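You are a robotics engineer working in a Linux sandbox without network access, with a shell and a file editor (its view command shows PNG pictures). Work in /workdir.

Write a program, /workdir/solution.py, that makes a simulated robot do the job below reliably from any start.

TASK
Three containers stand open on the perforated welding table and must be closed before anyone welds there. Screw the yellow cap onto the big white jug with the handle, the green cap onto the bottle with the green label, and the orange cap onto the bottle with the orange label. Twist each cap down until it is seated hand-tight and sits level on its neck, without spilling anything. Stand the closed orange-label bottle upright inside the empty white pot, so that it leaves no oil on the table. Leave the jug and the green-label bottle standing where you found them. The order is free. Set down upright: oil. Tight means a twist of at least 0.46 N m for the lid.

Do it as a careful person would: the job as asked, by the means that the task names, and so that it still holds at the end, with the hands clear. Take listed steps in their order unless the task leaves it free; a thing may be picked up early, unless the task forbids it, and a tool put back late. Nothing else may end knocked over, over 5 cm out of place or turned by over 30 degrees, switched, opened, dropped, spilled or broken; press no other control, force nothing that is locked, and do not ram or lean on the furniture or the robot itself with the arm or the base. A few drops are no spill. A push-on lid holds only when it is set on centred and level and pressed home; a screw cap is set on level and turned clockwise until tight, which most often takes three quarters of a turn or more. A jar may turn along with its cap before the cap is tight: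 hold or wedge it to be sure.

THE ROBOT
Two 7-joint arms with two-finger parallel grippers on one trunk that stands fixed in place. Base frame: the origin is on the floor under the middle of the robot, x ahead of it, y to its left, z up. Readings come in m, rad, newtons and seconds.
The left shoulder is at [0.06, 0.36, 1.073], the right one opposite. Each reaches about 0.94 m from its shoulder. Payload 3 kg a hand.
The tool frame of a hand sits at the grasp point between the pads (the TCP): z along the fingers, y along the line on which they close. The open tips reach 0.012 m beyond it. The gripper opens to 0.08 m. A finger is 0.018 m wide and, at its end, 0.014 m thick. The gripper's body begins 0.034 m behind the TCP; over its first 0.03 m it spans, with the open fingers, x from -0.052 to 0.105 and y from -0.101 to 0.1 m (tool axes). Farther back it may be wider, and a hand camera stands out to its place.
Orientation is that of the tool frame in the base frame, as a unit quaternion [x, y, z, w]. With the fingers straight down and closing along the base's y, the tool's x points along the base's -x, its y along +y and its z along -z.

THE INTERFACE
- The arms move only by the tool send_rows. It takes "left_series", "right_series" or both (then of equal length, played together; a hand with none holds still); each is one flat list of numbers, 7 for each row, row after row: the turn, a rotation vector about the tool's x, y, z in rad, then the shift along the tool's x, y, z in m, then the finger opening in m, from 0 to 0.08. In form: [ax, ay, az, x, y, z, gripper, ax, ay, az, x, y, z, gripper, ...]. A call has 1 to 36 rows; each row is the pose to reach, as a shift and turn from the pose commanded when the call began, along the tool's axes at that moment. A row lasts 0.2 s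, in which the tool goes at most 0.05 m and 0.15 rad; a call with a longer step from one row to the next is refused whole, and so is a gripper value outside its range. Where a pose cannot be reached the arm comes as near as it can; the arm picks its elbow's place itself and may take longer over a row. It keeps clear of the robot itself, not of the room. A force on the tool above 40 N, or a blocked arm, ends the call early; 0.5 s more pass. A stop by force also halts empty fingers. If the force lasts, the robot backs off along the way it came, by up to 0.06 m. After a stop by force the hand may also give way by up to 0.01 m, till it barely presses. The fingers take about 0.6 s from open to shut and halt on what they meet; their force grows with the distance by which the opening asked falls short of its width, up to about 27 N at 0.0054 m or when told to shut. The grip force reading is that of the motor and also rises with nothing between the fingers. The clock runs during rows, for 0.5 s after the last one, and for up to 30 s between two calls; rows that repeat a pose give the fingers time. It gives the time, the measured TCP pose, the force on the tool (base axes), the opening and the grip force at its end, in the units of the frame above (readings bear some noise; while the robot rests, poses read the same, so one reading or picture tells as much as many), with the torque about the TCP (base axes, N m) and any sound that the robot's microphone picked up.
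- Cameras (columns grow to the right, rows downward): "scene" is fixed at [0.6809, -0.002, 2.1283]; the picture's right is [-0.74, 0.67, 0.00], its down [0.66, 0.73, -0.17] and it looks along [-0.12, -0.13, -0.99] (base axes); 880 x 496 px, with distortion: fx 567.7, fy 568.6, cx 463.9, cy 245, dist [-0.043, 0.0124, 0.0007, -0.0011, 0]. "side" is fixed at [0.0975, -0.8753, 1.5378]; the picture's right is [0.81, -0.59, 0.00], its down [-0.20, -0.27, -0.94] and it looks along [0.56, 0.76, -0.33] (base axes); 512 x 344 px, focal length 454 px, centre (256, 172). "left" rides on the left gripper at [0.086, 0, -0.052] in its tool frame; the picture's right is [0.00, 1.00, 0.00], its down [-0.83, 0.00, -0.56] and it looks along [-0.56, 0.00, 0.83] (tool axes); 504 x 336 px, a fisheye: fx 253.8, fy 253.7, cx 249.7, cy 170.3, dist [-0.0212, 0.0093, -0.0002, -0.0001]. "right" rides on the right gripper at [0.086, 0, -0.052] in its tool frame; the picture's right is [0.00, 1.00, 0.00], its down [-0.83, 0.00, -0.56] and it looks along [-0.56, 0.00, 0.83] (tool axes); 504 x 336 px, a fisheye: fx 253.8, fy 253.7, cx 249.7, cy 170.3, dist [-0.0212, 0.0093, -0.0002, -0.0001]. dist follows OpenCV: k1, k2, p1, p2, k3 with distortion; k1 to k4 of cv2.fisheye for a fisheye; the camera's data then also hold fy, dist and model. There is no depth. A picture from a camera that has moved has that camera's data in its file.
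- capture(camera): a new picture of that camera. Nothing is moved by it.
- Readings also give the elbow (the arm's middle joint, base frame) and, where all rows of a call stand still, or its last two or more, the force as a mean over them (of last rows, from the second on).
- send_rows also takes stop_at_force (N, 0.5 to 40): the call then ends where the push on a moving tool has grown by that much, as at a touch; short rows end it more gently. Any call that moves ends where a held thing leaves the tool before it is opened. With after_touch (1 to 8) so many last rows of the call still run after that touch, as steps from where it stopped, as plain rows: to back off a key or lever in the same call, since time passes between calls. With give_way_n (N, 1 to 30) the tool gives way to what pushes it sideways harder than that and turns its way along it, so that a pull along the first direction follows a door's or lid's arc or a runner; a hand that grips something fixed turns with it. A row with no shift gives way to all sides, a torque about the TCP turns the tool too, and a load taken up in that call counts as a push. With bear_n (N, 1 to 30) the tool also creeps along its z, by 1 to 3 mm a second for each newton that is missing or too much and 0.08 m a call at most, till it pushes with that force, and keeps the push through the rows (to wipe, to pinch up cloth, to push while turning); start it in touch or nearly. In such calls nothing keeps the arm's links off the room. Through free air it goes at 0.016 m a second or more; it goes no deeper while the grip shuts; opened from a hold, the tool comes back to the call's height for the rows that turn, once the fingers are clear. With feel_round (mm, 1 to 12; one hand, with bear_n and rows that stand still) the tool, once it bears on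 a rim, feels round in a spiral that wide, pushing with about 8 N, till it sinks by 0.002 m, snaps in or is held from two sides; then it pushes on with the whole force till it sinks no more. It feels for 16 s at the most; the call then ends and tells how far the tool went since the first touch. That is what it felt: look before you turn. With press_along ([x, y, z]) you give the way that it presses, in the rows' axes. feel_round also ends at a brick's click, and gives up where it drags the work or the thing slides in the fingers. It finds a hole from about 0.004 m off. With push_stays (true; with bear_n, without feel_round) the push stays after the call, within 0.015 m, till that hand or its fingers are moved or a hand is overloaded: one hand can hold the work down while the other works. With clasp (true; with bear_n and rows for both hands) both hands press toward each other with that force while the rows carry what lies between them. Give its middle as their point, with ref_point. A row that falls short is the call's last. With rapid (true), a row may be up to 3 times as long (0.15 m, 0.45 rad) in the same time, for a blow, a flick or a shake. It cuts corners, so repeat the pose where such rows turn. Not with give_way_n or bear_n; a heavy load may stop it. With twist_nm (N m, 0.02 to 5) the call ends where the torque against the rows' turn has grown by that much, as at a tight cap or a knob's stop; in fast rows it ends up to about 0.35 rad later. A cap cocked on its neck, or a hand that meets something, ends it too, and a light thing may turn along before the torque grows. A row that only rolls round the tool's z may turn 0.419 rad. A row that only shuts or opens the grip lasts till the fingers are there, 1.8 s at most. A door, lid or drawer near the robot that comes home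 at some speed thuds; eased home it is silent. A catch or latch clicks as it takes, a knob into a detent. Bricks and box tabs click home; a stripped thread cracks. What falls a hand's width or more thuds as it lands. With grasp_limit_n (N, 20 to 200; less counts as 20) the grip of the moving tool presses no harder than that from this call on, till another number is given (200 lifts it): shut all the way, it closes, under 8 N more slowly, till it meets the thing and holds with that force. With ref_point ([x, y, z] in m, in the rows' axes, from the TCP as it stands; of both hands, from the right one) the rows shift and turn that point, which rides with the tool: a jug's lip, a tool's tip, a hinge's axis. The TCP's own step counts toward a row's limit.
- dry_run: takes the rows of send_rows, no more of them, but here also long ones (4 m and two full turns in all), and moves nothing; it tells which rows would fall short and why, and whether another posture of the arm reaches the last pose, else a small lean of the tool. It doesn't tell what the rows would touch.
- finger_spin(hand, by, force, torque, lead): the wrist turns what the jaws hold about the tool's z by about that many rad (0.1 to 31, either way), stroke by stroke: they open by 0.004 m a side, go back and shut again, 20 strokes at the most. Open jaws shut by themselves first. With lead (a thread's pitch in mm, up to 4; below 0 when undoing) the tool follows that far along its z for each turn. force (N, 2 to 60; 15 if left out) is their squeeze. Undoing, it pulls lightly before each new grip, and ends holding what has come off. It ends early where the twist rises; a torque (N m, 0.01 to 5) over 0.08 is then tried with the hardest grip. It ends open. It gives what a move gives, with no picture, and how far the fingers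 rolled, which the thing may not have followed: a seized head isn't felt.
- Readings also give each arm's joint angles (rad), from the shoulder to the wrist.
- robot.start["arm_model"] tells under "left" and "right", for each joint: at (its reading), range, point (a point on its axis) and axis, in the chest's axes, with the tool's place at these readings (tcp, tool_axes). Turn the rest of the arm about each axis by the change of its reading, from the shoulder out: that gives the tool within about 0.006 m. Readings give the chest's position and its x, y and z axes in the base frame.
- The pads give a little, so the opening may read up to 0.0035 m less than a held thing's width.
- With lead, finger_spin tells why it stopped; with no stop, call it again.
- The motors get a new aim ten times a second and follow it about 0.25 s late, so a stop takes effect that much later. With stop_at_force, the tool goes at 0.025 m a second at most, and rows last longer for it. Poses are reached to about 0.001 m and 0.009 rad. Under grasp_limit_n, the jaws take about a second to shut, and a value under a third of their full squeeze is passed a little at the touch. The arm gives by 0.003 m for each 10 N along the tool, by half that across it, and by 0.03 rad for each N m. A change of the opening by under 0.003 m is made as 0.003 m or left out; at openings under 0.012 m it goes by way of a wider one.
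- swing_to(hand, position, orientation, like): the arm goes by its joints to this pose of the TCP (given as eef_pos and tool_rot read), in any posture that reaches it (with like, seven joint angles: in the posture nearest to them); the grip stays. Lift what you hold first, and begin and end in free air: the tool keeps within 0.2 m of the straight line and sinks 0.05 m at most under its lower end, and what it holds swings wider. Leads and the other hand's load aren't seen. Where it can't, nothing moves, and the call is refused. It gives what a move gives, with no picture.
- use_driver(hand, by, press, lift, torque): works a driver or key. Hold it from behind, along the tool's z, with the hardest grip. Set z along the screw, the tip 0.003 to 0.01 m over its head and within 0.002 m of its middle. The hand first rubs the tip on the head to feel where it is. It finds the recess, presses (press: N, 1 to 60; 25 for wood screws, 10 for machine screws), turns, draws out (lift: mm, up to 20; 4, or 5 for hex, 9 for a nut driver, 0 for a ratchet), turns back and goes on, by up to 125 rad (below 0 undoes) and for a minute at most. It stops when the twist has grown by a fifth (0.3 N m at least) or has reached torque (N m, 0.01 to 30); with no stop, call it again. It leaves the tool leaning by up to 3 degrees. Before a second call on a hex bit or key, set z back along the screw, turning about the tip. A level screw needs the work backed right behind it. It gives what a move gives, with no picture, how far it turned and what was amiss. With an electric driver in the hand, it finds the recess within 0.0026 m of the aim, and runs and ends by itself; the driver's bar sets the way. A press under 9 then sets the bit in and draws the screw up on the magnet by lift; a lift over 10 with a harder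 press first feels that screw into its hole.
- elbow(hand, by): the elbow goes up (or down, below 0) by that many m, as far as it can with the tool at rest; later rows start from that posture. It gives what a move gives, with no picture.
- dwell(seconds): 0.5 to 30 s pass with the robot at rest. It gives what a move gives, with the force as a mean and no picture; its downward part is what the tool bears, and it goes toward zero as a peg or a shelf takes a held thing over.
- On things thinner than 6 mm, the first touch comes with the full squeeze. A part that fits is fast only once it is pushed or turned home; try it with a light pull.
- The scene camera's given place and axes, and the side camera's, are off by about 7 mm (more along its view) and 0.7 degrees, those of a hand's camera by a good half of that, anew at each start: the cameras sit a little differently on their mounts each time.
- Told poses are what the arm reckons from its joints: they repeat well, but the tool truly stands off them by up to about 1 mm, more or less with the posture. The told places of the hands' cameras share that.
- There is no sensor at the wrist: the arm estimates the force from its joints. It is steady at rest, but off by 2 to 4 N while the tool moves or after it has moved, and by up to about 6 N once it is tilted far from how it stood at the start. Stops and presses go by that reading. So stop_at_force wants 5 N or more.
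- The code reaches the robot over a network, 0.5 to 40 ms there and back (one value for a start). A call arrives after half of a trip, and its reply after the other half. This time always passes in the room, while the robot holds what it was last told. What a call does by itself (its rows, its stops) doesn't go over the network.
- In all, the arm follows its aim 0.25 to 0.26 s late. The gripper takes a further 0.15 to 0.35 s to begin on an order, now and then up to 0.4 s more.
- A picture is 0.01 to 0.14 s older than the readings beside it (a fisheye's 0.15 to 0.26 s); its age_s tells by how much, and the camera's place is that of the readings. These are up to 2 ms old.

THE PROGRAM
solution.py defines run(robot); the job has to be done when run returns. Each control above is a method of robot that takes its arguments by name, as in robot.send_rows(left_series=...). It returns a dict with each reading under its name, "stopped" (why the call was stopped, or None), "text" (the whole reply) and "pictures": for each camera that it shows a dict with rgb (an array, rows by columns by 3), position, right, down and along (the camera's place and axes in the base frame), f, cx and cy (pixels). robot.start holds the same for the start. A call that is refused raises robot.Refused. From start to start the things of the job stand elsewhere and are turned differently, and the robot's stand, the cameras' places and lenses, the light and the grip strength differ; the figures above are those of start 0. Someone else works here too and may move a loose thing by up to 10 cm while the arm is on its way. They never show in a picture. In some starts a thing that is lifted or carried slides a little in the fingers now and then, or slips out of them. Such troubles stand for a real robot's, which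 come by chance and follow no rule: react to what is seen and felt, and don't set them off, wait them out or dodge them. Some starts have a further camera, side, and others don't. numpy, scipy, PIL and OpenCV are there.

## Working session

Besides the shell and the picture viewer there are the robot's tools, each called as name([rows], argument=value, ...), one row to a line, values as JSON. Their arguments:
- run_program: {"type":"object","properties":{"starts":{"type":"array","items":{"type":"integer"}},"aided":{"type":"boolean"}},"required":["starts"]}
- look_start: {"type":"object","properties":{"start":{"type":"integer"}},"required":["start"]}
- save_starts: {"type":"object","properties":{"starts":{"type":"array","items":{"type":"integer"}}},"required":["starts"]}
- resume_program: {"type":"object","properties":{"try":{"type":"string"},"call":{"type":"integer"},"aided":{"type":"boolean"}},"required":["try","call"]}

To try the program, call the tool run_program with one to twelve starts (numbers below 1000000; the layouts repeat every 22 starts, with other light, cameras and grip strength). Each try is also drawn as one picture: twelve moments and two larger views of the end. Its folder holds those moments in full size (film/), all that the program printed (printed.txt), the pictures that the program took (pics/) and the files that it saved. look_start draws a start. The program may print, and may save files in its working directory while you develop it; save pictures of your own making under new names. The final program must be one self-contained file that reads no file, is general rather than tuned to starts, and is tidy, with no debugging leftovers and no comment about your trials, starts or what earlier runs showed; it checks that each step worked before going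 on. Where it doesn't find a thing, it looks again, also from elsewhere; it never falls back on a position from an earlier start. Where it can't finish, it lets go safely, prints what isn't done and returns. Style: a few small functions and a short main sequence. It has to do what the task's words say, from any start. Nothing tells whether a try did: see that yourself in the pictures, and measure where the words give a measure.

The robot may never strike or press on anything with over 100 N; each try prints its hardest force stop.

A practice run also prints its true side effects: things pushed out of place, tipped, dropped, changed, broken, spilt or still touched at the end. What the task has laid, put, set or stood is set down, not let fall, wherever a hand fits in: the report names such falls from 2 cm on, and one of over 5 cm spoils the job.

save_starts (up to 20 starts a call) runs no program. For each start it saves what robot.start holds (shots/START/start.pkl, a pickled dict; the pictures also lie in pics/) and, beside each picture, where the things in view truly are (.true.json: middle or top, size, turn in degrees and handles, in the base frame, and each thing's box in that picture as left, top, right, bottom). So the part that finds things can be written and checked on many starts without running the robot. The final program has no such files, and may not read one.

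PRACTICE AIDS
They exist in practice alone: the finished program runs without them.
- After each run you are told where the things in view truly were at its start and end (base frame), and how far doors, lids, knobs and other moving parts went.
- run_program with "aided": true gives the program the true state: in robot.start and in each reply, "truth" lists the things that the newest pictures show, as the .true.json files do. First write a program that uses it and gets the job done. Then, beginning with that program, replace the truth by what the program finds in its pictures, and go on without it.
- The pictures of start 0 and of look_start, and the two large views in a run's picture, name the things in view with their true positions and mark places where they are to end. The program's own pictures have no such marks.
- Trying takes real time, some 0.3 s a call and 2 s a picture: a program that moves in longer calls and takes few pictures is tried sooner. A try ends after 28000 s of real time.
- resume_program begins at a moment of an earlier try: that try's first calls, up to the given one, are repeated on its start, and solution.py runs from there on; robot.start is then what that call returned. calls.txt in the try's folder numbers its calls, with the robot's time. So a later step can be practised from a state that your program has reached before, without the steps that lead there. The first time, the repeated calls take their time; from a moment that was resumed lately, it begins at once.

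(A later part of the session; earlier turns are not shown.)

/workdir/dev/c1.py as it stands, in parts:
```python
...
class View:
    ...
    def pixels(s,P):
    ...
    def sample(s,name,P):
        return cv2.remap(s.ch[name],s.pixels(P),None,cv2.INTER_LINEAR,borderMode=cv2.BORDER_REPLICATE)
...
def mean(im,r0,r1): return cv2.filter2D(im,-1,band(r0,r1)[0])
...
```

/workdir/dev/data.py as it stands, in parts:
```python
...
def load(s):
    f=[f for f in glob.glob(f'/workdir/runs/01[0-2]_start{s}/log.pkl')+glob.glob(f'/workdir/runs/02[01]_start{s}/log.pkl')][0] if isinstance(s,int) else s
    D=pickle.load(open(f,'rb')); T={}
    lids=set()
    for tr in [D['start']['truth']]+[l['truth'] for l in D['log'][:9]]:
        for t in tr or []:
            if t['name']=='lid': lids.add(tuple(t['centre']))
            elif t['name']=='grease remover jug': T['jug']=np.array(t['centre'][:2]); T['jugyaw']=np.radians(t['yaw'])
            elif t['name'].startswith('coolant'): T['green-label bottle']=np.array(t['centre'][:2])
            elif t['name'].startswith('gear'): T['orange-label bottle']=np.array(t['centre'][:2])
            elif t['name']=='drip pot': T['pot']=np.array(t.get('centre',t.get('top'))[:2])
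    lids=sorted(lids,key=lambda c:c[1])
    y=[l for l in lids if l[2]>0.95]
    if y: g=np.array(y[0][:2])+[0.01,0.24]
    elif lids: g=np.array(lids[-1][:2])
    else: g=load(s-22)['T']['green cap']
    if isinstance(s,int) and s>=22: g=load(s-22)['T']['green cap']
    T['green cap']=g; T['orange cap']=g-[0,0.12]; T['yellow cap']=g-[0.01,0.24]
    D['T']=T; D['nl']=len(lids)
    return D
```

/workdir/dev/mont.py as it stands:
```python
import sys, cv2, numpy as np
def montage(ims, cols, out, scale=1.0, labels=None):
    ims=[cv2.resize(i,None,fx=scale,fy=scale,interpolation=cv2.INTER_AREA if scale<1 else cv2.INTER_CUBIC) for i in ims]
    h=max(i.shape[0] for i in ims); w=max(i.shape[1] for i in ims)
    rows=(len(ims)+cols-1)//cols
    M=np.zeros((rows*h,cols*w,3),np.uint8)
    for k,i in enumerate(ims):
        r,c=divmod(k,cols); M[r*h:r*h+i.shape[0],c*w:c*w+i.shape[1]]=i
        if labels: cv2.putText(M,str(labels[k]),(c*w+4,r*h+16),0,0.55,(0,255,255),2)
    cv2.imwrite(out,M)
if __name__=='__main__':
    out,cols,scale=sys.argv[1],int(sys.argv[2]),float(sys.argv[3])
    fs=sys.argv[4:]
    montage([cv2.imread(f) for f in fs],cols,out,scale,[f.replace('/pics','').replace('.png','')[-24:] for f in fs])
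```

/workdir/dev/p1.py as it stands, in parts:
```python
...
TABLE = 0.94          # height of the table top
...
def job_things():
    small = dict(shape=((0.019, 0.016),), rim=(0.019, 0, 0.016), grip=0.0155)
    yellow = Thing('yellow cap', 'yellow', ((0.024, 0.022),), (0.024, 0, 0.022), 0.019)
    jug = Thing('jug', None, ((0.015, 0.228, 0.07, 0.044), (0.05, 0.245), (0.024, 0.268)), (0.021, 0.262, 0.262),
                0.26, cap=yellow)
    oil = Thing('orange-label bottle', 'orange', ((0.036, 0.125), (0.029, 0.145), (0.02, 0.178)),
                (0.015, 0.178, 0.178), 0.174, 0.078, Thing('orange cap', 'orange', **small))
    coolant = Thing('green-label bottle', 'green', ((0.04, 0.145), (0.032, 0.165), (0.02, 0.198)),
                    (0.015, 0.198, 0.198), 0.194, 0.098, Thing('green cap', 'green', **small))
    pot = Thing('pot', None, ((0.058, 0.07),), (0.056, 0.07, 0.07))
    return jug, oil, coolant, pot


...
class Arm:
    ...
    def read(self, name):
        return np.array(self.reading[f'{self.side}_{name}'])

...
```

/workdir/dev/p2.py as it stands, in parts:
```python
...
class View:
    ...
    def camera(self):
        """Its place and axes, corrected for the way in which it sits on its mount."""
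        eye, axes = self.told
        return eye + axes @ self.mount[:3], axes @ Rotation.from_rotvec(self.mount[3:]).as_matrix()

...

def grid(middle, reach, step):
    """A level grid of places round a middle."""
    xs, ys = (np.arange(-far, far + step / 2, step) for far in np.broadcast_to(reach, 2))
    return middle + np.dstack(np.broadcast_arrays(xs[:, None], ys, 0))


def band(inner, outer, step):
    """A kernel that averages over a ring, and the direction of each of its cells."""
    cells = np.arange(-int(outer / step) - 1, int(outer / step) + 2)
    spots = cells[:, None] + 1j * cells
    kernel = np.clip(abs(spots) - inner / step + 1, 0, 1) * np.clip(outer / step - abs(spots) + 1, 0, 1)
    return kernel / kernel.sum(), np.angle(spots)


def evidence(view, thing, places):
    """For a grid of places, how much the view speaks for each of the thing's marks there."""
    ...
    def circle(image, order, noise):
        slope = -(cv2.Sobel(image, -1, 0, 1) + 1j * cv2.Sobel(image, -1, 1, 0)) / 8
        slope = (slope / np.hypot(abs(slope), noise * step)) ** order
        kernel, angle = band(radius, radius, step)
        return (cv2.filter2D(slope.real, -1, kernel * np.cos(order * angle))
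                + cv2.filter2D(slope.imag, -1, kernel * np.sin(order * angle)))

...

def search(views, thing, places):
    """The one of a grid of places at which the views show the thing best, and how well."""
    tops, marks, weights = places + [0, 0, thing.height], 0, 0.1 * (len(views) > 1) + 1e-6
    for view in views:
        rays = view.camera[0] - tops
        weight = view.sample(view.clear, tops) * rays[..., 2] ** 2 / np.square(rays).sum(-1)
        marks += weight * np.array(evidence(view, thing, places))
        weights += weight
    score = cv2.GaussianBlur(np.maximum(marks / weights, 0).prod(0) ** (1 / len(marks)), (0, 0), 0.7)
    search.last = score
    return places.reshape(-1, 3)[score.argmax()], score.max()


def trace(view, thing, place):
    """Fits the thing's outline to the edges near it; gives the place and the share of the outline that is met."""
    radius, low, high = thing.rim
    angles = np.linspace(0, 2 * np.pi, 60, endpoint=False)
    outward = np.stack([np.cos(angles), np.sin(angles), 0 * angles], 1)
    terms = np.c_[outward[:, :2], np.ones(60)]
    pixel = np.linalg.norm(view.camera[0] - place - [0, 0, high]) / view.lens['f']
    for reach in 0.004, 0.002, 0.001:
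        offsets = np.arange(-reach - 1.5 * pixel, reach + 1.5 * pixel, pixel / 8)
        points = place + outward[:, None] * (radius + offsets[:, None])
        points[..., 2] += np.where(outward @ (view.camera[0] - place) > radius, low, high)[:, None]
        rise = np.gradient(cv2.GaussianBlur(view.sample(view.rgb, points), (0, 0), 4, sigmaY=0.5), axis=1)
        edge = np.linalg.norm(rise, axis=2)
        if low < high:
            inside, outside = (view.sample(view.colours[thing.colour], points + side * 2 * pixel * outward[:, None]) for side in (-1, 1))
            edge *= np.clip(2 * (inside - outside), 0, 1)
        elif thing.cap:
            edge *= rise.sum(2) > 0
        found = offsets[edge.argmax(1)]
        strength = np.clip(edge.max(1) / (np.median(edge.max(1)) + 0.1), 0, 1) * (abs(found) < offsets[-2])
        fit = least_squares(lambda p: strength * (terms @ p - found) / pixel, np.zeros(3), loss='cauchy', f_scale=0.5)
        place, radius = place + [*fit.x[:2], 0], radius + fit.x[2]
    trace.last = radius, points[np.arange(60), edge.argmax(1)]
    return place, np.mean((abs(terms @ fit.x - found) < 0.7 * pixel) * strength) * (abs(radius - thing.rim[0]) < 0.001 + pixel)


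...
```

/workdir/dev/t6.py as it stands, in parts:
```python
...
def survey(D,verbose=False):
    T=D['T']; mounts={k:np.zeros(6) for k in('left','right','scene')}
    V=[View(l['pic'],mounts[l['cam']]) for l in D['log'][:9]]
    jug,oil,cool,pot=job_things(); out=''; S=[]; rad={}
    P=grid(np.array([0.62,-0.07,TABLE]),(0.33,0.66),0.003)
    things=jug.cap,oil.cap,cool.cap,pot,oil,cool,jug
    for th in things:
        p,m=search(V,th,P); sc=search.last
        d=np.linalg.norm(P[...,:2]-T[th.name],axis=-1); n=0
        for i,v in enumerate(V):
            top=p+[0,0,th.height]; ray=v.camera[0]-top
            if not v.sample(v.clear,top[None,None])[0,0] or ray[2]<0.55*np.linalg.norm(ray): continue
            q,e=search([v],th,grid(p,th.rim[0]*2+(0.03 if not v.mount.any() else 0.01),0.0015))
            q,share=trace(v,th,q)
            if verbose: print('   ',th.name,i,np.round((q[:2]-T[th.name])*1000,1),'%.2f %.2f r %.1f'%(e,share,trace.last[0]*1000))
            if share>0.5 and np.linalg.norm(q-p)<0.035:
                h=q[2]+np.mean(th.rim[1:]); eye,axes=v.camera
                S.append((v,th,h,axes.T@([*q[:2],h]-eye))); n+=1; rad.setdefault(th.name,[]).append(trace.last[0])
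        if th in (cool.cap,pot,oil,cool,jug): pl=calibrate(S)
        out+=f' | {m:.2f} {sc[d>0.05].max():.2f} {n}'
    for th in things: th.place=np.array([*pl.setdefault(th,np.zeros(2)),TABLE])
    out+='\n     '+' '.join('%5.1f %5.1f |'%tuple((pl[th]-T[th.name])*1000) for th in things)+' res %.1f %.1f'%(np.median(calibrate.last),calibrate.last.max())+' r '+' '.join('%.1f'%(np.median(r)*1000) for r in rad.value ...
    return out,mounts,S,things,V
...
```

```bash
cd /workdir/dev; sed -i "s#glob.glob(f'/workdir/runs/02\[01\]_start{s}/log.pkl')#sorted(glob.glob(f'/workdir/runs/02[0134]_start{s}/log.pkl'))#; s#g=load(s-22)\['T'\]\['green cap'\]#g=load(s%22)['T']['green cap']#g" data.py; cat data.py | sed -n 3,4p; export OMP_NUM_THREADS=1; (python3 t6.py q $(seq 44 54) > o1.txt &  python3 t6.py q $(seq 55 65) > o2.txt; wait); cat o1.txt o2.txt
```

```text
    f=[f for f in glob.glob(f'/workdir/runs/01[0-2]_start{s}/log.pkl')+sorted(glob.glob(f'/workdir/runs/02[0134]_start{s}/log.pkl'))][0] if isinstance(s,int) else s
    D=pickle.load(open(f,'rb')); T={}
44  | 0.84 0.20 8 | 0.77 0.50 9 | 0.82 0.15 9 | 0.68 0.21 7 | 0.45 0.24 2 | 0.36 0.12 5 | 0.45 0.35 2
       1.3   1.3 |   1.0   1.3 |   0.7   1.1 |   0.2   1.8 |   0.3   2.3 |   1.2   1.1 |  -0.9   1.4 | res 1.0 4.1 r 23.2 18.3 18.5 56.9 15.1 14.0 20.5 3.0
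45  | 0.85 0.07 8 | 0.88 0.41 9 | 0.86 0.08 8 | 0.61 0.23 5 | 0.50 0.21 5 | 0.30 0.12 5 | 0.51 0.37 2
      -1.3  -1.1 |  -1.4  -0.8 |  -1.6  -0.6 |  -1.6   1.0 |  -0.9  -0.7 |  -1.6   0.1 |  -2.7  -0.8 | res 0.7 3.8 r 22.8 18.2 18.0 58.9 13.5 13.9 20.6 2.8
46  | 0.90 0.24 8 | 0.85 0.54 9 | 0.83 0.14 9 | 0.59 0.23 7 | 0.46 0.25 5 | 0.36 0.10 5 | 0.51 0.37 3
      -0.5   0.1 |  -0.6  -0.1 |  -0.6  -0.2 |  -1.5  -0.5 |  -0.8   0.5 |  -0.7   0.0 |  -1.5   2.0 | res 0.7 33.5 r 22.6 18.1 18.0 57.0 13.7 13.8 20.1 2.8
47  | 0.79 0.14 7 | 0.70 0.46 9 | 0.70 0.12 9 | 0.58 0.23 9 | 0.52 0.23 7 | 0.33 0.15 4 | 0.48 0.34 4
       1.2  -0.5 |   1.0  -0.1 |   0.9  -0.0 |   0.3   0.2 |   0.7  -0.0 |   0.8   0.2 |  -0.0   1.3 | res 0.7 34.8 r 22.7 18.2 18.3 57.4 13.7 13.5 20.2 2.7
48  | 0.75 0.11 9 | 0.72 0.45 9 | 0.72 0.13 9 | 0.63 0.20 8 | 0.54 0.22 7 | 0.31 0.18 4 | 0.50 0.35 4
      -0.8   0.5 |  -0.5   0.9 |  -0.7   1.3 |  -1.5   1.6 |   0.1   0.3 |   0.4   1.2 |  -0.4  -0.8 | res 0.8 36.7 r 22.9 18.2 18.1 57.3 13.8 13.7 19.9 2.5
49  | 0.91 0.18 7 | 0.89 0.52 9 | 0.87 0.14 9 | 0.58 0.21 5 | 0.43 0.25 5 | 0.34 0.18 5 | 0.47 0.34 4
       0.1  -0.7 |   0.2  -0.1 |   0.3   0.0 |  -0.3   1.5 |   0.6   0.1 |   0.4   0.0 |  -0.3   0.4 | res 0.8 9.2 r 22.7 18.1 18.2 57.6 13.5 13.9 20.3 1.9
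50  | 0.74 0.17 8 | 0.80 0.55 9 | 0.77 0.20 9 | 0.64 0.22 7 | 0.42 0.24 5 | 0.36 0.09 2 | 0.50 0.35 2
      -1.2  -1.0 |  -1.0  -0.9 |  -1.2  -1.0 |  -1.2  -0.7 |  -0.7  -0.4 |  -0.4  -0.4 |  -2.6   0.8 | res 0.6 7.3 r 23.0 18.6 18.5 57.1 13.6 14.0 20.7 1.9
51  | 0.93 0.13 7 | 0.93 0.56 9 | 0.65 0.08 6 | 0.54 0.28 7 | 0.53 0.21 7 | 0.33 0.11 6 | 0.48 0.33 3
      -0.0  -0.7 |  -0.4  -0.3 |  -0.4  -0.1 |  -2.4   1.1 |  -0.0  -0.5 |  -1.1   0.3 |   1.5   2.5 | res 0.8 35.6 r 22.9 18.1 18.4 57.4 13.7 13.8 20.7 2.1
52  | 0.96 0.05 9 | 0.94 0.54 9 | 0.93 0.14 9 | 0.59 0.21 4 | 0.49 0.22 6 | 0.37 0.09 3 | 0.44 0.33 2
       1.0  -0.6 |   0.7  -0.4 |   0.3  -0.5 |  -1.0   0.1 |   1.3  -0.3 |   1.0  -0.0 |  -9.1  -7.4 | res 0.9 30.3 r 22.7 18.5 18.4 57.2 13.9 13.7 20.8 2.5
53  | 0.82 0.14 8 | 0.81 0.46 9 | 0.82 0.20 9 | 0.60 0.24 4 | 0.41 0.22 3 | 0.36 0.11 2 | 0.49 0.38 3
      -0.2  -1.0 |  -0.4  -1.1 |  -0.4  -1.3 |  -0.9  -1.3 |  -0.7  -0.8 |  -0.2  -1.3 | -11.4   2.5 | res 0.7 30.0 r 22.8 18.0 18.3 57.0 14.0 13.9 20.5 2.5
54  | 0.93 0.16 8 | 0.90 0.33 9 | 0.89 0.14 9 | 0.61 0.22 4 | 0.35 0.16 3 | 0.33 0.20 5 | 0.45 0.37 3
      -0.6  -0.3 |  -0.5  -0.4 |  -0.1  -0.8 |   0.1  -0.2 |  -0.5  -1.3 |   0.5  -0.8 |  -4.2   2.4 | res 0.7 27.4 r 22.6 17.8 17.6 57.6 13.6 13.5 20.3 2.6
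55  | 0.94 0.08 9 | 0.90 0.55 9 | 0.89 0.10 9 | 0.60 0.25 6 | 0.45 0.22 5 | 0.32 0.11 4 | 0.44 0.37 4
      -0.8   0.3 |  -1.0   0.3 |  -1.3   0.2 |  -1.9   1.3 |  -0.5  -0.1 |  -0.7   0.2 |  -1.5   1.6 | res 0.7 8.6 r 22.6 18.3 18.3 57.2 13.7 13.8 20.4 2.8
56  | 0.64 0.23 7 | 0.73 0.50 8 | 0.71 0.17 9 | 0.65 0.22 7 | 0.43 0.19 5 | 0.34 0.14 3 | 0.51 0.38 3
       0.6  -1.2 |   0.8  -1.2 |   0.7  -1.0 |  -1.3   0.2 |   0.9  -1.2 |   1.2  -0.5 |  -0.9  -0.7 | res 0.8 29.2 r 22.6 18.5 18.6 57.7 13.5 13.9 20.1 2.7
57  | 0.93 0.07 9 | 0.88 0.52 9 | 0.87 0.15 9 | 0.65 0.22 4 | 0.49 0.26 6 | 0.31 0.13 4 | 0.44 0.34 3
      -0.3  -1.0 |  -0.2  -1.1 |  -0.0  -1.3 |  -0.2  -1.2 |   0.1  -1.2 |   0.6  -1.3 |   0.7   4.0 | res 0.7 21.2 r 22.8 18.0 18.1 56.6 13.6 13.4 20.2 2.8
58  | 0.89 0.15 7 | 0.87 0.53 9 | 0.88 0.10 9 | 0.62 0.32 3 | 0.51 0.20 7 | 0.36 0.11 7 | 0.50 0.36 3
       1.4   0.4 |   0.7   0.4 |   0.4   0.2 |  -0.8   1.8 |   0.2   0.4 |  -0.2   0.9 |   0.6   3.5 | res 0.7 6.2 r 22.7 18.2 17.9 56.8 13.7 13.6 20.4 2.7
59  | 0.82 0.31 8 | 0.77 0.44 9 | 0.76 0.13 9 | 0.67 0.23 7 | 0.38 0.24 3 | 0.34 0.11 5 | 0.49 0.32 1
       0.5  -0.6 |   0.7  -0.5 |   1.0  -0.4 |   0.8   0.3 |   0.8  -0.7 |   1.1  -0.5 |   1.4   0.4 | res 0.6 3.9 r 22.7 18.0 17.9 57.0 13.7 13.9 20.8 2.6
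60  | 0.91 0.11 6 | 0.93 0.50 9 | 0.92 0.13 9 | 0.61 0.24 6 | 0.57 0.21 7 | 0.25 0.12 3 | 0.50 0.36 4
      -0.3  -0.1 |  -0.5   0.2 |  -0.7   0.2 |  -1.1   0.8 |  -0.5   0.0 |  -1.7   0.4 |  -0.6   0.0 | res 0.7 53.4 r 22.6 17.9 17.8 57.6 13.4 13.2 20.3 2.0
61  | 0.86 0.13 9 | 0.79 0.48 9 | 0.79 0.17 9 | 0.68 0.20 5 | 0.46 0.19 7 | 0.31 0.15 6 | 0.49 0.31 4
      -0.9  -0.6 |  -0.9  -0.5 |  -0.9  -0.6 |  -1.2  -0.0 |  -0.6  -0.5 |  -0.7  -0.5 |  -2.4  -0.3 | res 0.6 31.2 r 22.6 17.9 18.1 56.9 13.9 13.3 20.2 2.0
62  | 0.64 0.12 8 | 0.77 0.52 9 | 0.86 0.16 9 | 0.62 0.20 5 | 0.53 0.20 7 | 0.35 0.09 5 | 0.45 0.36 3
      -1.1  -0.0 |  -1.3  -0.4 |  -1.2  -0.6 |  -1.1  -0.6 |  -1.2  -0.3 |  -1.1  -0.2 |  -2.0   1.8 | res 0.8 8.2 r 22.6 18.1 18.0 57.0 13.7 13.6 20.2 2.0
63  | 0.79 0.34 7 | 0.76 0.46 9 | 0.76 0.11 9 | 0.69 0.23 5 | 0.54 0.22 7 | 0.35 0.12 5 | 0.48 0.31 4
       0.1  -1.2 |  -0.0  -1.1 |  -0.0  -0.8 |  -0.6   1.2 |   0.4  -1.1 |   0.1  -0.4 |  -0.3  -1.5 | res 0.7 33.7 r 23.0 18.2 18.2 57.8 14.0 14.2 20.2 2.5
64  | 0.91 0.05 9 | 0.86 0.52 9 | 0.75 0.08 8 | 0.53 0.22 3 | 0.48 0.17 5 | 0.29 0.12 2 | 0.47 0.31 4
       0.4  -0.7 |   0.0  -0.5 |  -0.5  -0.5 |  -1.7   0.8 |  -0.0  -0.8 |  -1.2  -0.3 |   0.7   0.0 | res 0.7 7.3 r 22.5 17.8 18.1 57.3 13.8 13.7 20.3 2.5
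65  | 0.58 0.25 8 | 0.80 0.44 9 | 0.83 0.15 9 | 0.63 0.21 7 | 0.52 0.25 6 | 0.33 0.10 5 | 0.42 0.35 4
      -2.5   1.7 |  -1.8   1.3 |  -1.0   1.1 |   0.6   0.3 |  -1.3   0.3 |  -0.4   0.7 |  -3.8   2.0 | res 1.1 36.1 r 22.8 17.8 18.0 57.6 13.6 13.9 19.9 2.7
```

```bash
cd /workdir/dev; cat > t8.py <<'E'
import data,sys,pickle
from t6 import *
from mont import montage
ims=[]; name=sys.argv[1]
for s in range(44,66):
    D=data.load(s); T=D['T']; out,mounts,S,things,V=survey(D)
    th=[t for t in things if t.name==name][0]
    for l in D['log'][9:]:
        if l['tag']==('hand over '+th.cap.name if th.cap else 'sight '+name):
            v=View(l['pic'],mounts[l['cam']])
            q,e=search([v],th,grid(th.place,0.06,0.0015)); q2,share=trace(v,th,q)
            print(s,np.round((q[:2]-T[name])*1000,1),np.round((q2[:2]-T[name])*1000,1),'%.2f %.2f r %.1f'%(e,share,trace.last[0]*1000))
            u=v.pixels(q2+[0,0,th.rim[2]]); u0=np.round(u).astype(int)-55
            im=cv2.resize(np.pad(l['pic']['rgb'],((60,60),(60,60),(0,0)))[u0[1]+60:u0[1]+170,u0[0]+60:u0[0]+170,::-1],None,fx=3,fy=3,interpolation=cv2.INTER_CUBIC)
            for p in v.pixels(trace.last[1]): cv2.circle(im,tuple(np.round((p-u0+0.5)*3-0.5).astype(int).tolist()),1,(0,0,255),-1)
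            ims.append(im)
montage(ims,6,'m1.png',1)
E
python3 t8.py jug
```

```text
44 [-0.9  1.4] [0.1 1.3] 0.45 0.85 r 19.9
46 [-12.   5.] [-11.3   2.5] 0.46 0.36 r 20.2
47 [-3.   1.3] [-3.1  1.1] 0.47 0.90 r 19.8
48 [-6.4  0.7] [-3.5  0.9] 0.45 0.82 r 19.8
49 [-3.3  0.4] [-2.6  0.3] 0.46 0.91 r 20.0
50 [-11.6   5.3] [-10.9   3.7] 0.49 0.00 r 18.7
51 [-10.5   2.5] [-4.6  0.8] 0.48 0.78 r 19.8
52 [-3.1 -1.4] [-2.6 -1.2] 0.41 0.75 r 20.0
53 [-6.9 -0.5] [-2.1 -1. ] 0.50 0.84 r 20.0
54 [-2.7  2.4] [-2.1  2.2] 0.40 0.73 r 20.1
55 [-3.   0.1] [-2.2  0.2] 0.46 0.86 r 20.1
56 [-6.9 -2.2] [-1.9 -2.4] 0.43 0.70 r 20.0
58 [-5.4  3.5] [-1.4  2.1] 0.51 0.79 r 19.9
59 [-7.6  3.4] [-2.9  1.5] 0.50 0.88 r 19.8
60 [-3.6  0. ] [-3.3 -0. ] 0.45 0.82 r 19.9
61 [-5.4  1.2] [-3.7  0.5] 0.43 0.92 r 19.9
62 [-5.   0.3] [-3.4  0.9] 0.43 0.88 r 19.8
63 [-6.3 -1.5] [-4.3 -1.4] 0.46 0.89 r 19.9
64 [-0.8 -1.5] [-1.3 -0.6] 0.47 0.90 r 20.1
65 [-3.8  2. ] [-3.6  2.2] 0.46 0.91 r 19.6
```

View /workdir/dev/m1.png

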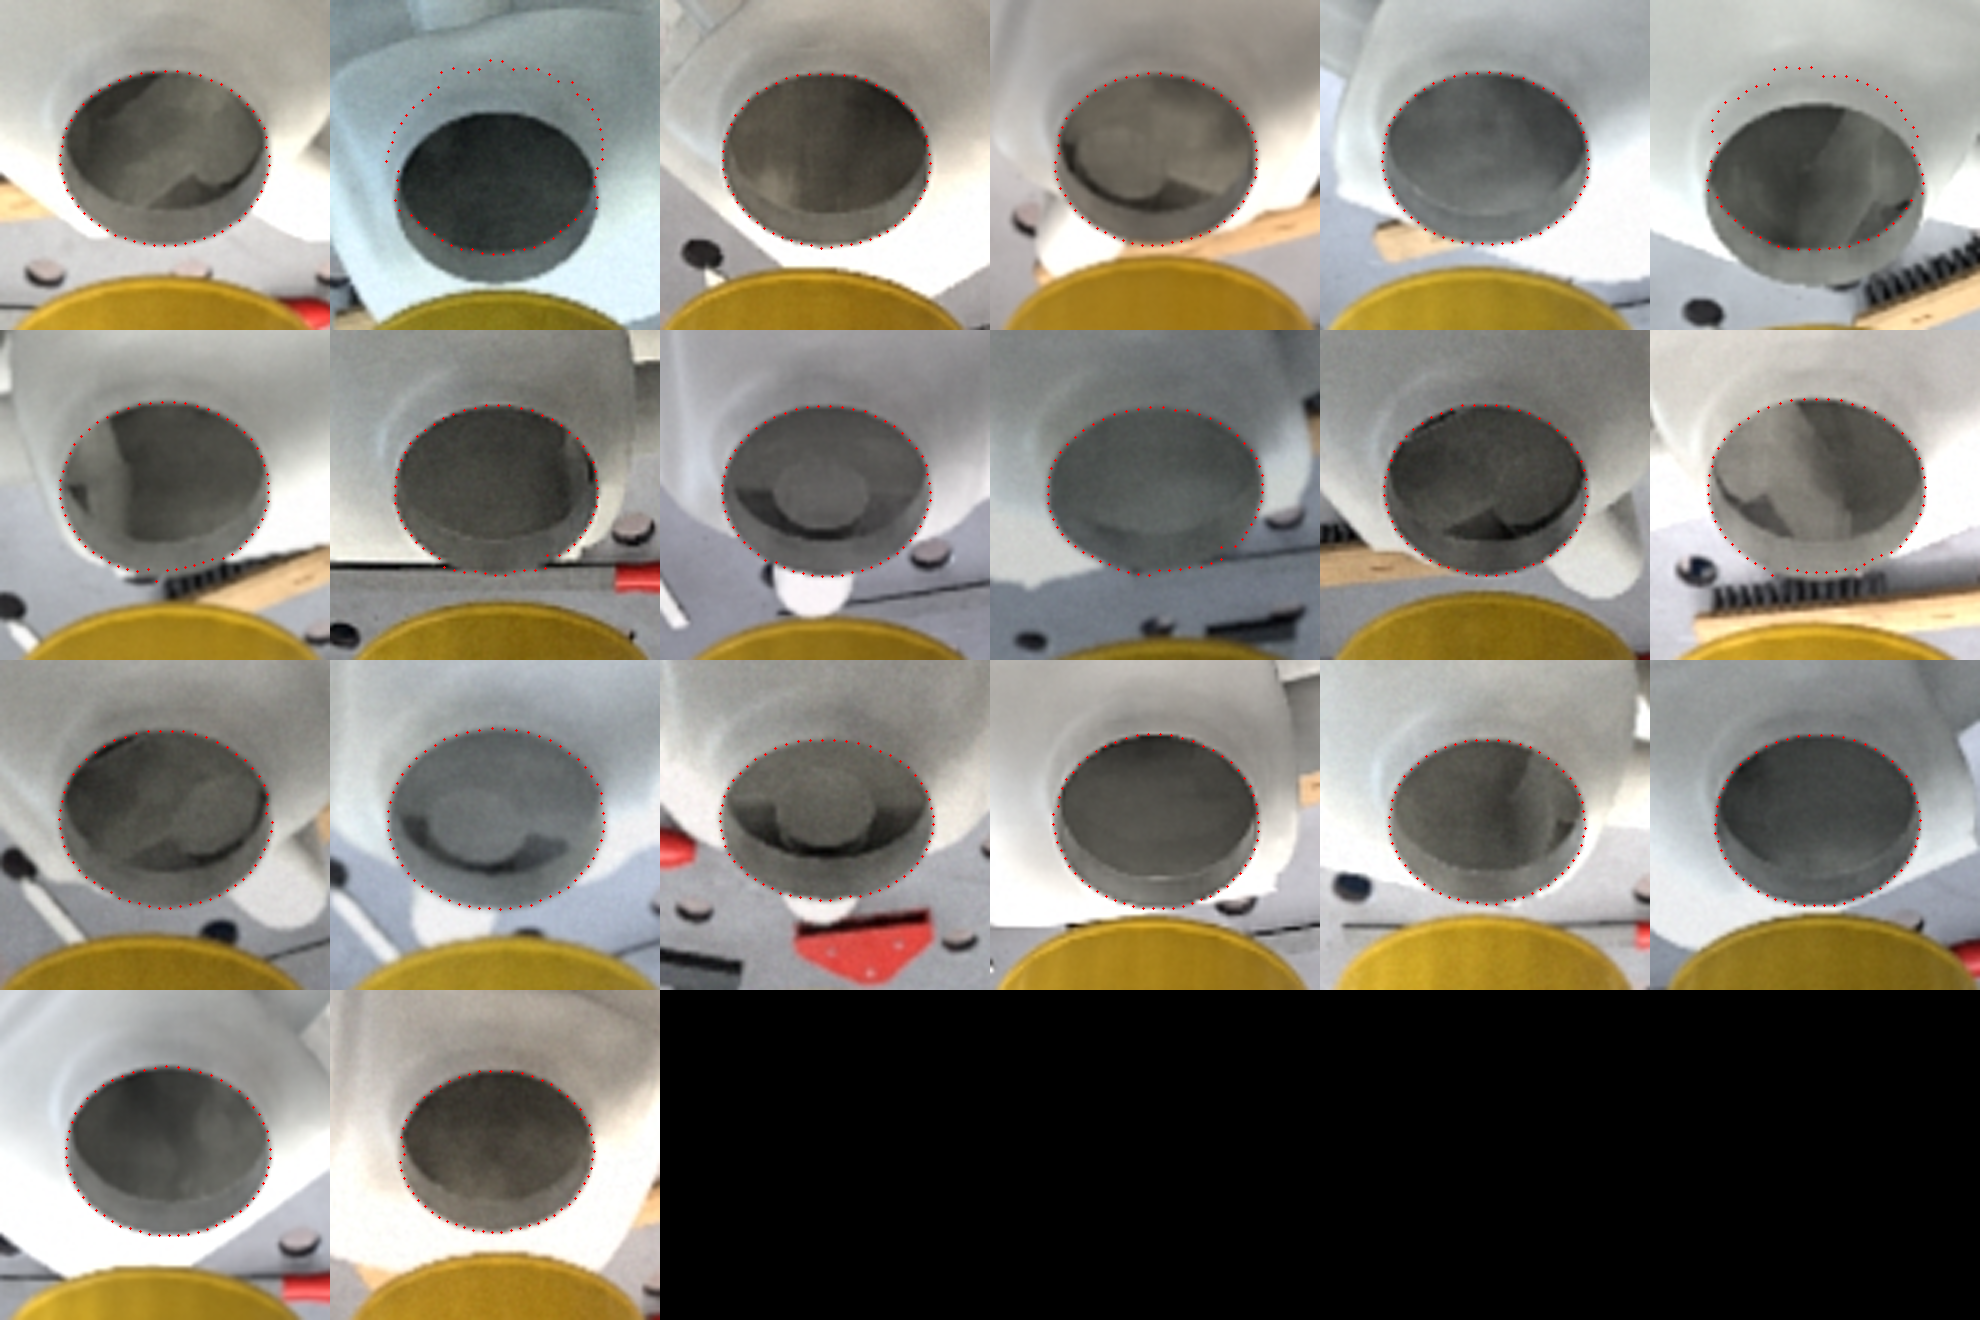

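```bash
cd /workdir/dev; cat > t9.py <<'E'
import data,sys,pickle
from t6 import *
# collect sightings seeded at the truth
rec=[]
for s in range(int(sys.argv[1]),int(sys.argv[2])):
    D=data.load(s); T=D['T']; out,mounts,S,things,V=survey(D)
    for i,l in enumerate(D['log']):
        v=View(l['pic'],mounts[l['cam']])
        for th in things:
            if i>8 and l['tag']!=('hand over '+th.cap.name if th.cap else 'sight '+th.name): continue
            p=np.array([*T[th.name],TABLE]); top=p+[0,0,th.height]; ray=v.camera[0]-top
            if not v.sample(v.clear,top[None,None])[0,0] or ray[2]<0.5*np.linalg.norm(ray): continue
            q,share=trace(v,th,p); q,share=trace(v,th,q)
            if share>0.5 and np.linalg.norm(q-p)<0.006:
                h=q[2]+np.mean(th.rim[1:]); eye,axes=v.camera
                rec.append(dict(s=s,cam=l['cam'],i=i,name=th.name,h=h,line=axes.T@([*q[:2],h]-eye),told=v.told,r=trace.last[0],share=share,T=T[th.name],yaw=T['jugyaw'],f=v.lens['f']))
pickle.dump(rec,open(f'rec{sys.argv[1]}.pkl','wb'))
E
cat > t10.py <<'E'
import pickle,numpy as np,scipy.sparse as sp
from scipy.sparse.linalg import spsolve
rec=pickle.load(open('rec44.pkl','rb'))+pickle.load(open('rec55.pkl','rb'))
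idx={}; prior=[]
def var(key,n,sig):
    if key not in idx: idx[key]=len(prior); prior.extend(np.broadcast_to(sig,n))
    return idx[key]
rows=[]
for r in rec:
    eye,axes=r['told']; line=r['line']; far=np.linalg.norm(line); near=r['i']>8
    ac=(np.eye(3)-np.outer(line,line)/far**2)/np.hypot(0.0001,0.15*far/r['f'])
    c,s=np.cos(r['yaw']),np.sin(r['yaw'])
    bl=[(var((r['s'],r['cam']),6,[0.005]*3+[0.008]*3),ac@np.c_[-np.eye(3),np.cross(np.eye(3),line)]),
        (var((r['s'],r['name']),2,0.0003 if not r['name'].endswith('cap') else 0.00005),ac@axes.T[:,:2]),
        (var(('h',r['name'],near and r['name'].endswith('cap')),1,0.01),ac@axes.T[:,2:]),
        (var((r['s'],r['i']),6,[0.0005]*3+[0.0007]*3),ac@np.c_[-np.eye(3),np.cross(np.eye(3),line)])]
    if r['name']=='jug': bl.append((var(('off',),2,0.01),ac@axes.T[:,:2]@[[c,-s],[s,c]]))
    rows.append((bl,ac@axes.T@(eye-[*r['T'],r['h']])))
A=sp.lil_matrix((3*len(rows),len(prior))); b=np.concatenate([w for _,w in rows])
for n,(bl,_) in enumerate(rows):
    for i,m in bl: A[3*n:3*n+3,i:i+m.shape[1]]=m
A=A.tocsr(); w=np.ones(len(b))
for _ in range(6):
    x=spsolve((A.T@sp.diags(w)@A+sp.diags(np.array(prior)**-2.)).tocsc(),A.T@(w*b)); e=np.linalg.norm((A@x-b).reshape(-1,3),axis=1); w=np.repeat(1/(1+e**2/4),3)
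for k,i in idx.items():
    if k[0]=='h': print(k,round(x[i]*1000,2))
    if k[0]=='off': print(k,x[i:i+2]*1000)
for n in sorted({r['name'] for r in rec}):
    for kind in ('scene','far','near'):
        sel=[j for j,r in enumerate(rec) if r['name']==n and kind==('scene' if r['cam']=='scene' else 'near' if r['i']>8 else 'far')]
        if sel: print(n,kind,len(sel),'res %.2f %.2f'%(np.median(e[sel]),np.percentile(e[sel],90)),'r %.2f +- %.2f'%(np.median([rec[j]['r'] for j in sel])*1000,np.std([rec[j]['r'] for j in sel])*1000),'share %.2f'%np.median([rec[j]['share'] for j in sel]))
V=np.array([x[i:i+6] for k,i in idx.items() if isinstance(k[0],int) and isinstance(k[1],int) and k[1]>0]); print('view sd',V.std(0)*1000)
M={k:x[i:i+6] for k,i in idx.items() if k[-1] in('left','right','scene')}; pickle.dump(M,open('mounts.pkl','wb'))
for c in 'left','right','scene': print(c,np.round(np.mean([m for k,m in M.items() if k[1]==c],0)*1000,1),np.round(np.std([m for k,m in M.items() if k[1]==c],0)*1000,1))
E
sed -i 's/(0.021, 0.262, 0.262)/(0.0205, 0.258, 0.258)/; s/(0.015, 0.178, 0.178)/(0.014, 0.178, 0.178)/; s/(0.015, 0.198, 0.198)/(0.014, 0.198, 0.198)/; s/(0.056, 0.07, 0.07)/(0.057, 0.07, 0.07)/' p1.py
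export OMP_NUM_THREADS=1; (python3 t9.py 44 55 & python3 t9.py 55 66; wait); python3 t10.py
```

```text
('h', 'yellow cap', False) -0.76
('h', 'orange cap', False) -0.28
('h', 'green cap', False) -0.01
('h', 'pot', False) -0.44
('h', 'orange-label bottle', False) -0.05
('h', 'green-label bottle', False) 0.25
('h', 'jug', False) -2.74
('off',) [0.09753442 0.02174824]
('h', 'yellow cap', True) -1.42
('h', 'orange cap', True) -0.26
('h', 'green cap', True) -0.11
green cap scene 22 res 0.47 0.87 r 19.05 +- 0.13 share 0.94
green cap far 172 res 0.66 1.55 r 18.12 +- 0.53 share 0.86
green cap near 22 res 0.14 0.28 r 18.57 +- 0.14 share 0.71
green-label bottle scene 22 res 0.63 1.01 r 13.88 +- 0.25 share 0.94
green-label bottle far 83 res 0.57 1.20 r 13.64 +- 0.57 share 0.91
green-label bottle near 21 res 0.14 0.28 r 14.69 +- 0.13 share 0.84
jug scene 22 res 0.72 2.33 r 21.03 +- 0.75 share 0.77
jug far 54 res 0.51 1.01 r 20.56 +- 0.17 share 0.75
jug near 20 res 0.14 0.23 r 20.56 +- 0.13 share 0.86
orange cap scene 22 res 0.63 1.14 r 18.90 +- 0.10 share 0.96
orange cap far 175 res 0.51 1.29 r 18.01 +- 0.58 share 0.90
orange cap near 21 res 0.13 0.23 r 18.55 +- 0.15 share 0.71
orange-label bottle scene 22 res 1.21 11.10 r 14.04 +- 1.19 share 0.86
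orange-label bottle far 109 res 0.67 1.39 r 13.55 +- 0.58 share 0.92
orange-label bottle near 21 res 0.15 0.23 r 14.80 +- 0.14 share 0.80
pot scene 20 res 1.40 8.21 r 57.64 +- 0.90 share 0.68
pot far 127 res 1.41 5.03 r 57.67 +- 1.19 share 0.68
yellow cap scene 22 res 0.75 1.51 r 23.23 +- 0.43 share 0.90
yellow cap far 152 res 0.77 1.81 r 22.67 +- 0.40 share 0.90
yellow cap near 21 res 0.10 0.24 r 22.86 +- 0.16 share 0.75
view sd [0.34051932 0.343249   0.14520556 0.29726534 0.31733418 0.1868509 ]
left [ 0.2  1.7  0.8 -1.2  3.1  1.6] [2.6 2.7 3.2 3.8 2.8 3.8]
right [ 0.5  0.5  1.1 -4.4  1.4 -0.3] [2.6 2.4 4.7 3.3 5.5 5.2]
scene [ 0.2 -1.3 -1.9  0.4 -2.3  0.7] [4.1 3.5 6.4 5.5 6.2 5.2]
```

```bash
cd /workdir/dev; python3 - <<'E'
s=open('p1.py').read()
s=s.replace("(0.0205, 0.258, 0.258)","(0.0205, 0.2553, 0.2553)").replace("(0.024, 0, 0.022), 0.019)","(0.023, 0, 0.02), 0.019)").replace("rim=(0.019, 0, 0.016)","rim=(0.0186, 0, 0.016)").replace("(0.014, 0.178","(0.0144, 0.178").replace("(0.014, 0.198","(0.0144, 0.198")
open('p1.py','w').write(s)
s=open('p2.py').read()
a=s.index('def grid('); b=s.index('def band(')
s=s[:a]+s[b:]
a=s.index('def search('); b=s.index('def trace(')
s=s[:a]+'''def search(views, thing, middle, reach, step):
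    """The place within reach of a middle at which the views show the thing best, and how well."""
    edge = int(0.06 / step)
    xs, ys = (step * np.arange(-int(far / step) - edge, int(far / step) + edge + 1) for far in np.broadcast_to(reach, 2))
    places = middle + np.dstack(np.broadcast_arrays(xs[:, None], ys, 0))
    tops, marks, weights = places + [0, 0, thing.rim[2]], 0, 0.1
    for view in views:
        rays = view.camera[0] - tops
        weight = view.sample(view.clear, tops) * rays[..., 2] ** 2 / np.square(rays).sum(-1)
        marks += weight * np.array(evidence(view, thing, places))
        weights += weight
    score = cv2.GaussianBlur(np.maximum(marks / weights, 0).prod(0) ** (1 / len(marks)), (0, 0), 0.7)
    score, places = score[edge:-edge, edge:-edge], places[edge:-edge, edge:-edge]
    search.last = score, places
    return places.reshape(-1, 3)[score.argmax()], score.max()


'''+s[b:]
open('p2.py','w').write(s)
s=open('t6.py').read()
s=s.replace("    P=grid(np.array([0.62,-0.07,TABLE]),(0.33,0.66),0.003)\n","").replace("p,m=search(V,th,P); sc=search.last","p,m=search(V,th,np.array([0.62,-0.07,TABLE]),(0.32,0.66),0.003); sc,P=search.last").replace("search([v],th,grid(p,th.rim[0]*2+(0.03 if not v.mount.any() else 0.01),0.0015))","search([v],th,p,0.03 if not v.mount.any() else 0.008,0.002)")
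open('t6.py','w').write(s)
s=open('t8.py').read().replace("search([v],th,grid(th.place,0.06,0.0015))","search([v],th,th.place,0.015,0.001)")
open('t8.py','w').write(s)
E
export OMP_NUM_THREADS=1; (python3 t9.py 44 55 & python3 t9.py 55 66; wait); python3 t10.py | head -11;  (python3 t8.py jug > o1.txt &  python3 t6.py q $(seq 44 54) > o2.txt; wait); cat o1.txt o2.txt
```

```text
('h', 'yellow cap', False) 0.3
('h', 'orange cap', False) -0.25
('h', 'green cap', False) 0.02
('h', 'pot', False) -0.4
('h', 'orange-label bottle', False) -0.02
('h', 'green-label bottle', False) 0.28
('h', 'jug', False) -0.02
('off',) [ 0.09412676 -0.00183747]
('h', 'yellow cap', True) 0.02
('h', 'orange cap', True) -0.26
('h', 'green cap', True) -0.08
44 [2.6 2.1] [3.  1.8] 0.42 0.85 r 20.8
46 [0.1 1.3] [0.6 0.9] 0.43 0.95 r 20.8
47 [0.3 0.2] [ 0.3 -0.2] 0.43 0.90 r 20.9
48 [-0.4  1. ] [-0.2  0.8] 0.42 0.82 r 20.8
49 [ 0.1 -0.3] [ 0.5 -0.2] 0.43 0.91 r 21.0
50 [-7.9  2.7] [-7.4  2.8] 0.45 0.41 r 19.7
51 [-8.6  1.6] [-7.5  1.6] 0.43 0.37 r 19.6
52 [ 1.6 -0.9] [ 2.1 -1. ] 0.38 0.75 r 21.1
53 [ 1.  -1.6] [ 1.8 -2. ] 0.46 0.84 r 21.0
54 [1.6 2.2] [2.1 2.9] 0.36 0.73 r 21.0
55 [-0.2  0.9] [0.3 0.6] 0.42 0.86 r 20.9
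56 [-5.6 -1.5] [-6.  -1.3] 0.39 0.44 r 19.6
58 [1.  0.7] [1.4 0.6] 0.47 0.78 r 20.9
59 [0.3 0.6] [1.3 0. ] 0.46 0.88 r 21.0
60 [0.4 0.8] [1.  1.2] 0.42 0.83 r 21.0
61 [-0.4  0. ] [-0.3 -0.2] 0.41 0.92 r 20.9
62 [-0.2  0.9] [-0.2  1.1] 0.41 0.88 r 20.8
63 [-0.9 -1.2] [-0.6 -1.5] 0.43 0.89 r 21.0
64 [0.2 0.2] [0.2 0. ] 0.44 0.90 r 20.9
65 [0.5 2.8] [0.2 2.5] 0.43 0.91 r 20.6
44  | 0.84 0.21 8 | 0.77 0.48 9 | 0.82 0.15 9 | 0.68 0.21 7 | 0.46 0.24 2 | 0.37 0.11 5 | 0.49 0.33 2
       1.3   1.7 |   1.1   1.8 |   0.9   1.4 |   0.3   1.6 |   0.5   2.0 |   1.1   1.7 |   0.6   2.1 | res 0.9 4.2 r 23.5 18.3 18.5 56.9 14.0 13.9 20.8 3.0
45  | 0.84 0.06 8 | 0.88 0.47 9 | 0.86 0.07 8 | 0.61 0.22 6 | 0.51 0.21 5 | 0.30 0.12 6 | 0.51 0.37 2
      -1.1  -0.9 |  -1.4  -0.5 |  -1.5  -0.5 |  -1.8   1.0 |  -0.8  -0.5 |  -1.4  -0.1 |  -9.4  -0.0 | res 0.7 17.5 r 23.2 18.2 18.0 57.9 13.5 13.6 21.0 3.2
46  | 0.90 0.30 8 | 0.85 0.52 9 | 0.83 0.13 9 | 0.57 0.23 8 | 0.49 0.24 5 | 0.37 0.10 5 | 0.54 0.36 4
      -0.5   0.1 |  -0.7   0.2 |  -0.7   0.0 |  -1.1  -0.4 |  -0.9   0.8 |  -0.8   0.3 |   0.1   1.3 | res 0.8 5.0 r 23.1 18.1 18.0 57.3 13.7 13.8 20.7 3.3
47  | 0.78 0.15 7 | 0.69 0.45 9 | 0.70 0.12 9 | 0.57 0.21 9 | 0.53 0.23 7 | 0.34 0.16 4 | 0.53 0.35 3
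       1.1   0.1 |   1.1   0.5 |   1.0   0.4 |   0.6   0.5 |   0.8   0.3 |   0.7   0.4 |   0.3   0.2 | res 0.6 5.9 r 23.0 18.2 18.2 57.4 13.7 13.5 20.8 3.3
48  | 0.74 0.11 9 | 0.72 0.43 9 | 0.71 0.13 9 | 0.63 0.22 7 | 0.55 0.21 7 | 0.33 0.18 4 | 0.53 0.34 4
      -0.7   0.9 |  -0.4   1.3 |  -0.5   1.5 |  -1.3   1.8 |   0.0   0.7 |   0.3   1.0 |  -0.4   0.0 | res 0.9 25.7 r 23.5 18.2 18.1 57.3 13.8 13.7 20.5 3.3
49  | 0.91 0.19 7 | 0.88 0.50 9 | 0.87 0.13 9 | 0.58 0.20 7 | 0.46 0.24 5 | 0.35 0.19 5 | 0.50 0.37 4
       0.2   0.1 |   0.3   0.5 |   0.4   0.6 |  -0.1   1.8 |   0.7   0.3 |   0.5   0.5 |   0.1  -0.3 | res 0.8 2.2 r 23.2 18.1 18.2 57.4 13.5 13.9 20.8 3.1
50  | 0.72 0.18 8 | 0.80 0.53 9 | 0.76 0.19 9 | 0.64 0.23 7 | 0.43 0.23 5 | 0.37 0.09 2 | 0.53 0.35 2
      -1.1  -0.9 |  -1.0  -0.7 |  -1.1  -0.9 |  -1.0  -0.7 |  -0.8  -0.3 |  -0.6  -0.2 |  -0.9  -0.3 | res 0.6 7.8 r 23.6 18.6 18.5 57.1 13.6 14.0 21.0 3.1
51  | 0.92 0.14 7 | 0.92 0.54 9 | 0.66 0.08 6 | 0.55 0.26 6 | 0.53 0.22 7 | 0.34 0.12 6 | 0.50 0.32 3
      -0.2  -0.8 |  -0.4  -0.3 |  -0.4  -0.2 |  -2.4   1.3 |  -0.1  -0.5 |  -1.0   0.3 |   0.4  -0.4 | res 0.7 23.4 r 23.3 18.1 18.4 57.7 13.6 13.8 21.3 3.1
52  | 0.96 0.05 9 | 0.94 0.52 9 | 0.93 0.14 9 | 0.59 0.22 4 | 0.51 0.22 6 | 0.38 0.10 3 | 0.51 0.32 3
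       1.2  -0.6 |   0.8  -0.4 |   0.4  -0.5 |  -1.1   0.6 |   1.4  -0.3 |   1.0  -0.2 |   2.6  -0.9 | res 0.8 20.0 r 23.1 18.5 18.4 57.2 13.9 13.7 21.1 3.1
53  | 0.80 0.15 8 | 0.80 0.45 9 | 0.81 0.20 9 | 0.61 0.23 4 | 0.42 0.22 3 | 0.36 0.11 2 | 0.54 0.34 2
      -0.2  -0.9 |  -0.4  -0.9 |  -0.4  -1.1 |  -0.9  -1.4 |  -1.0  -0.7 |  -0.4  -1.1 |  -7.0   1.4 | res 0.6 13.1 r 23.3 18.0 18.4 56.9 13.9 13.9 21.0 3.1
54  | 0.93 0.17 8 | 0.90 0.43 9 | 0.89 0.14 9 | 0.62 0.20 5 | 0.37 0.20 3 | 0.34 0.19 5 | 0.50 0.38 3
      -0.4  -0.1 |  -0.3  -0.1 |   0.2  -0.6 |   0.3  -0.8 |  -0.6  -0.8 |   0.8  -1.0 |  -1.4   1.2 | res 0.7 21.2 r 23.1 17.8 17.6 58.0 13.6 13.5 20.7 3.0
```

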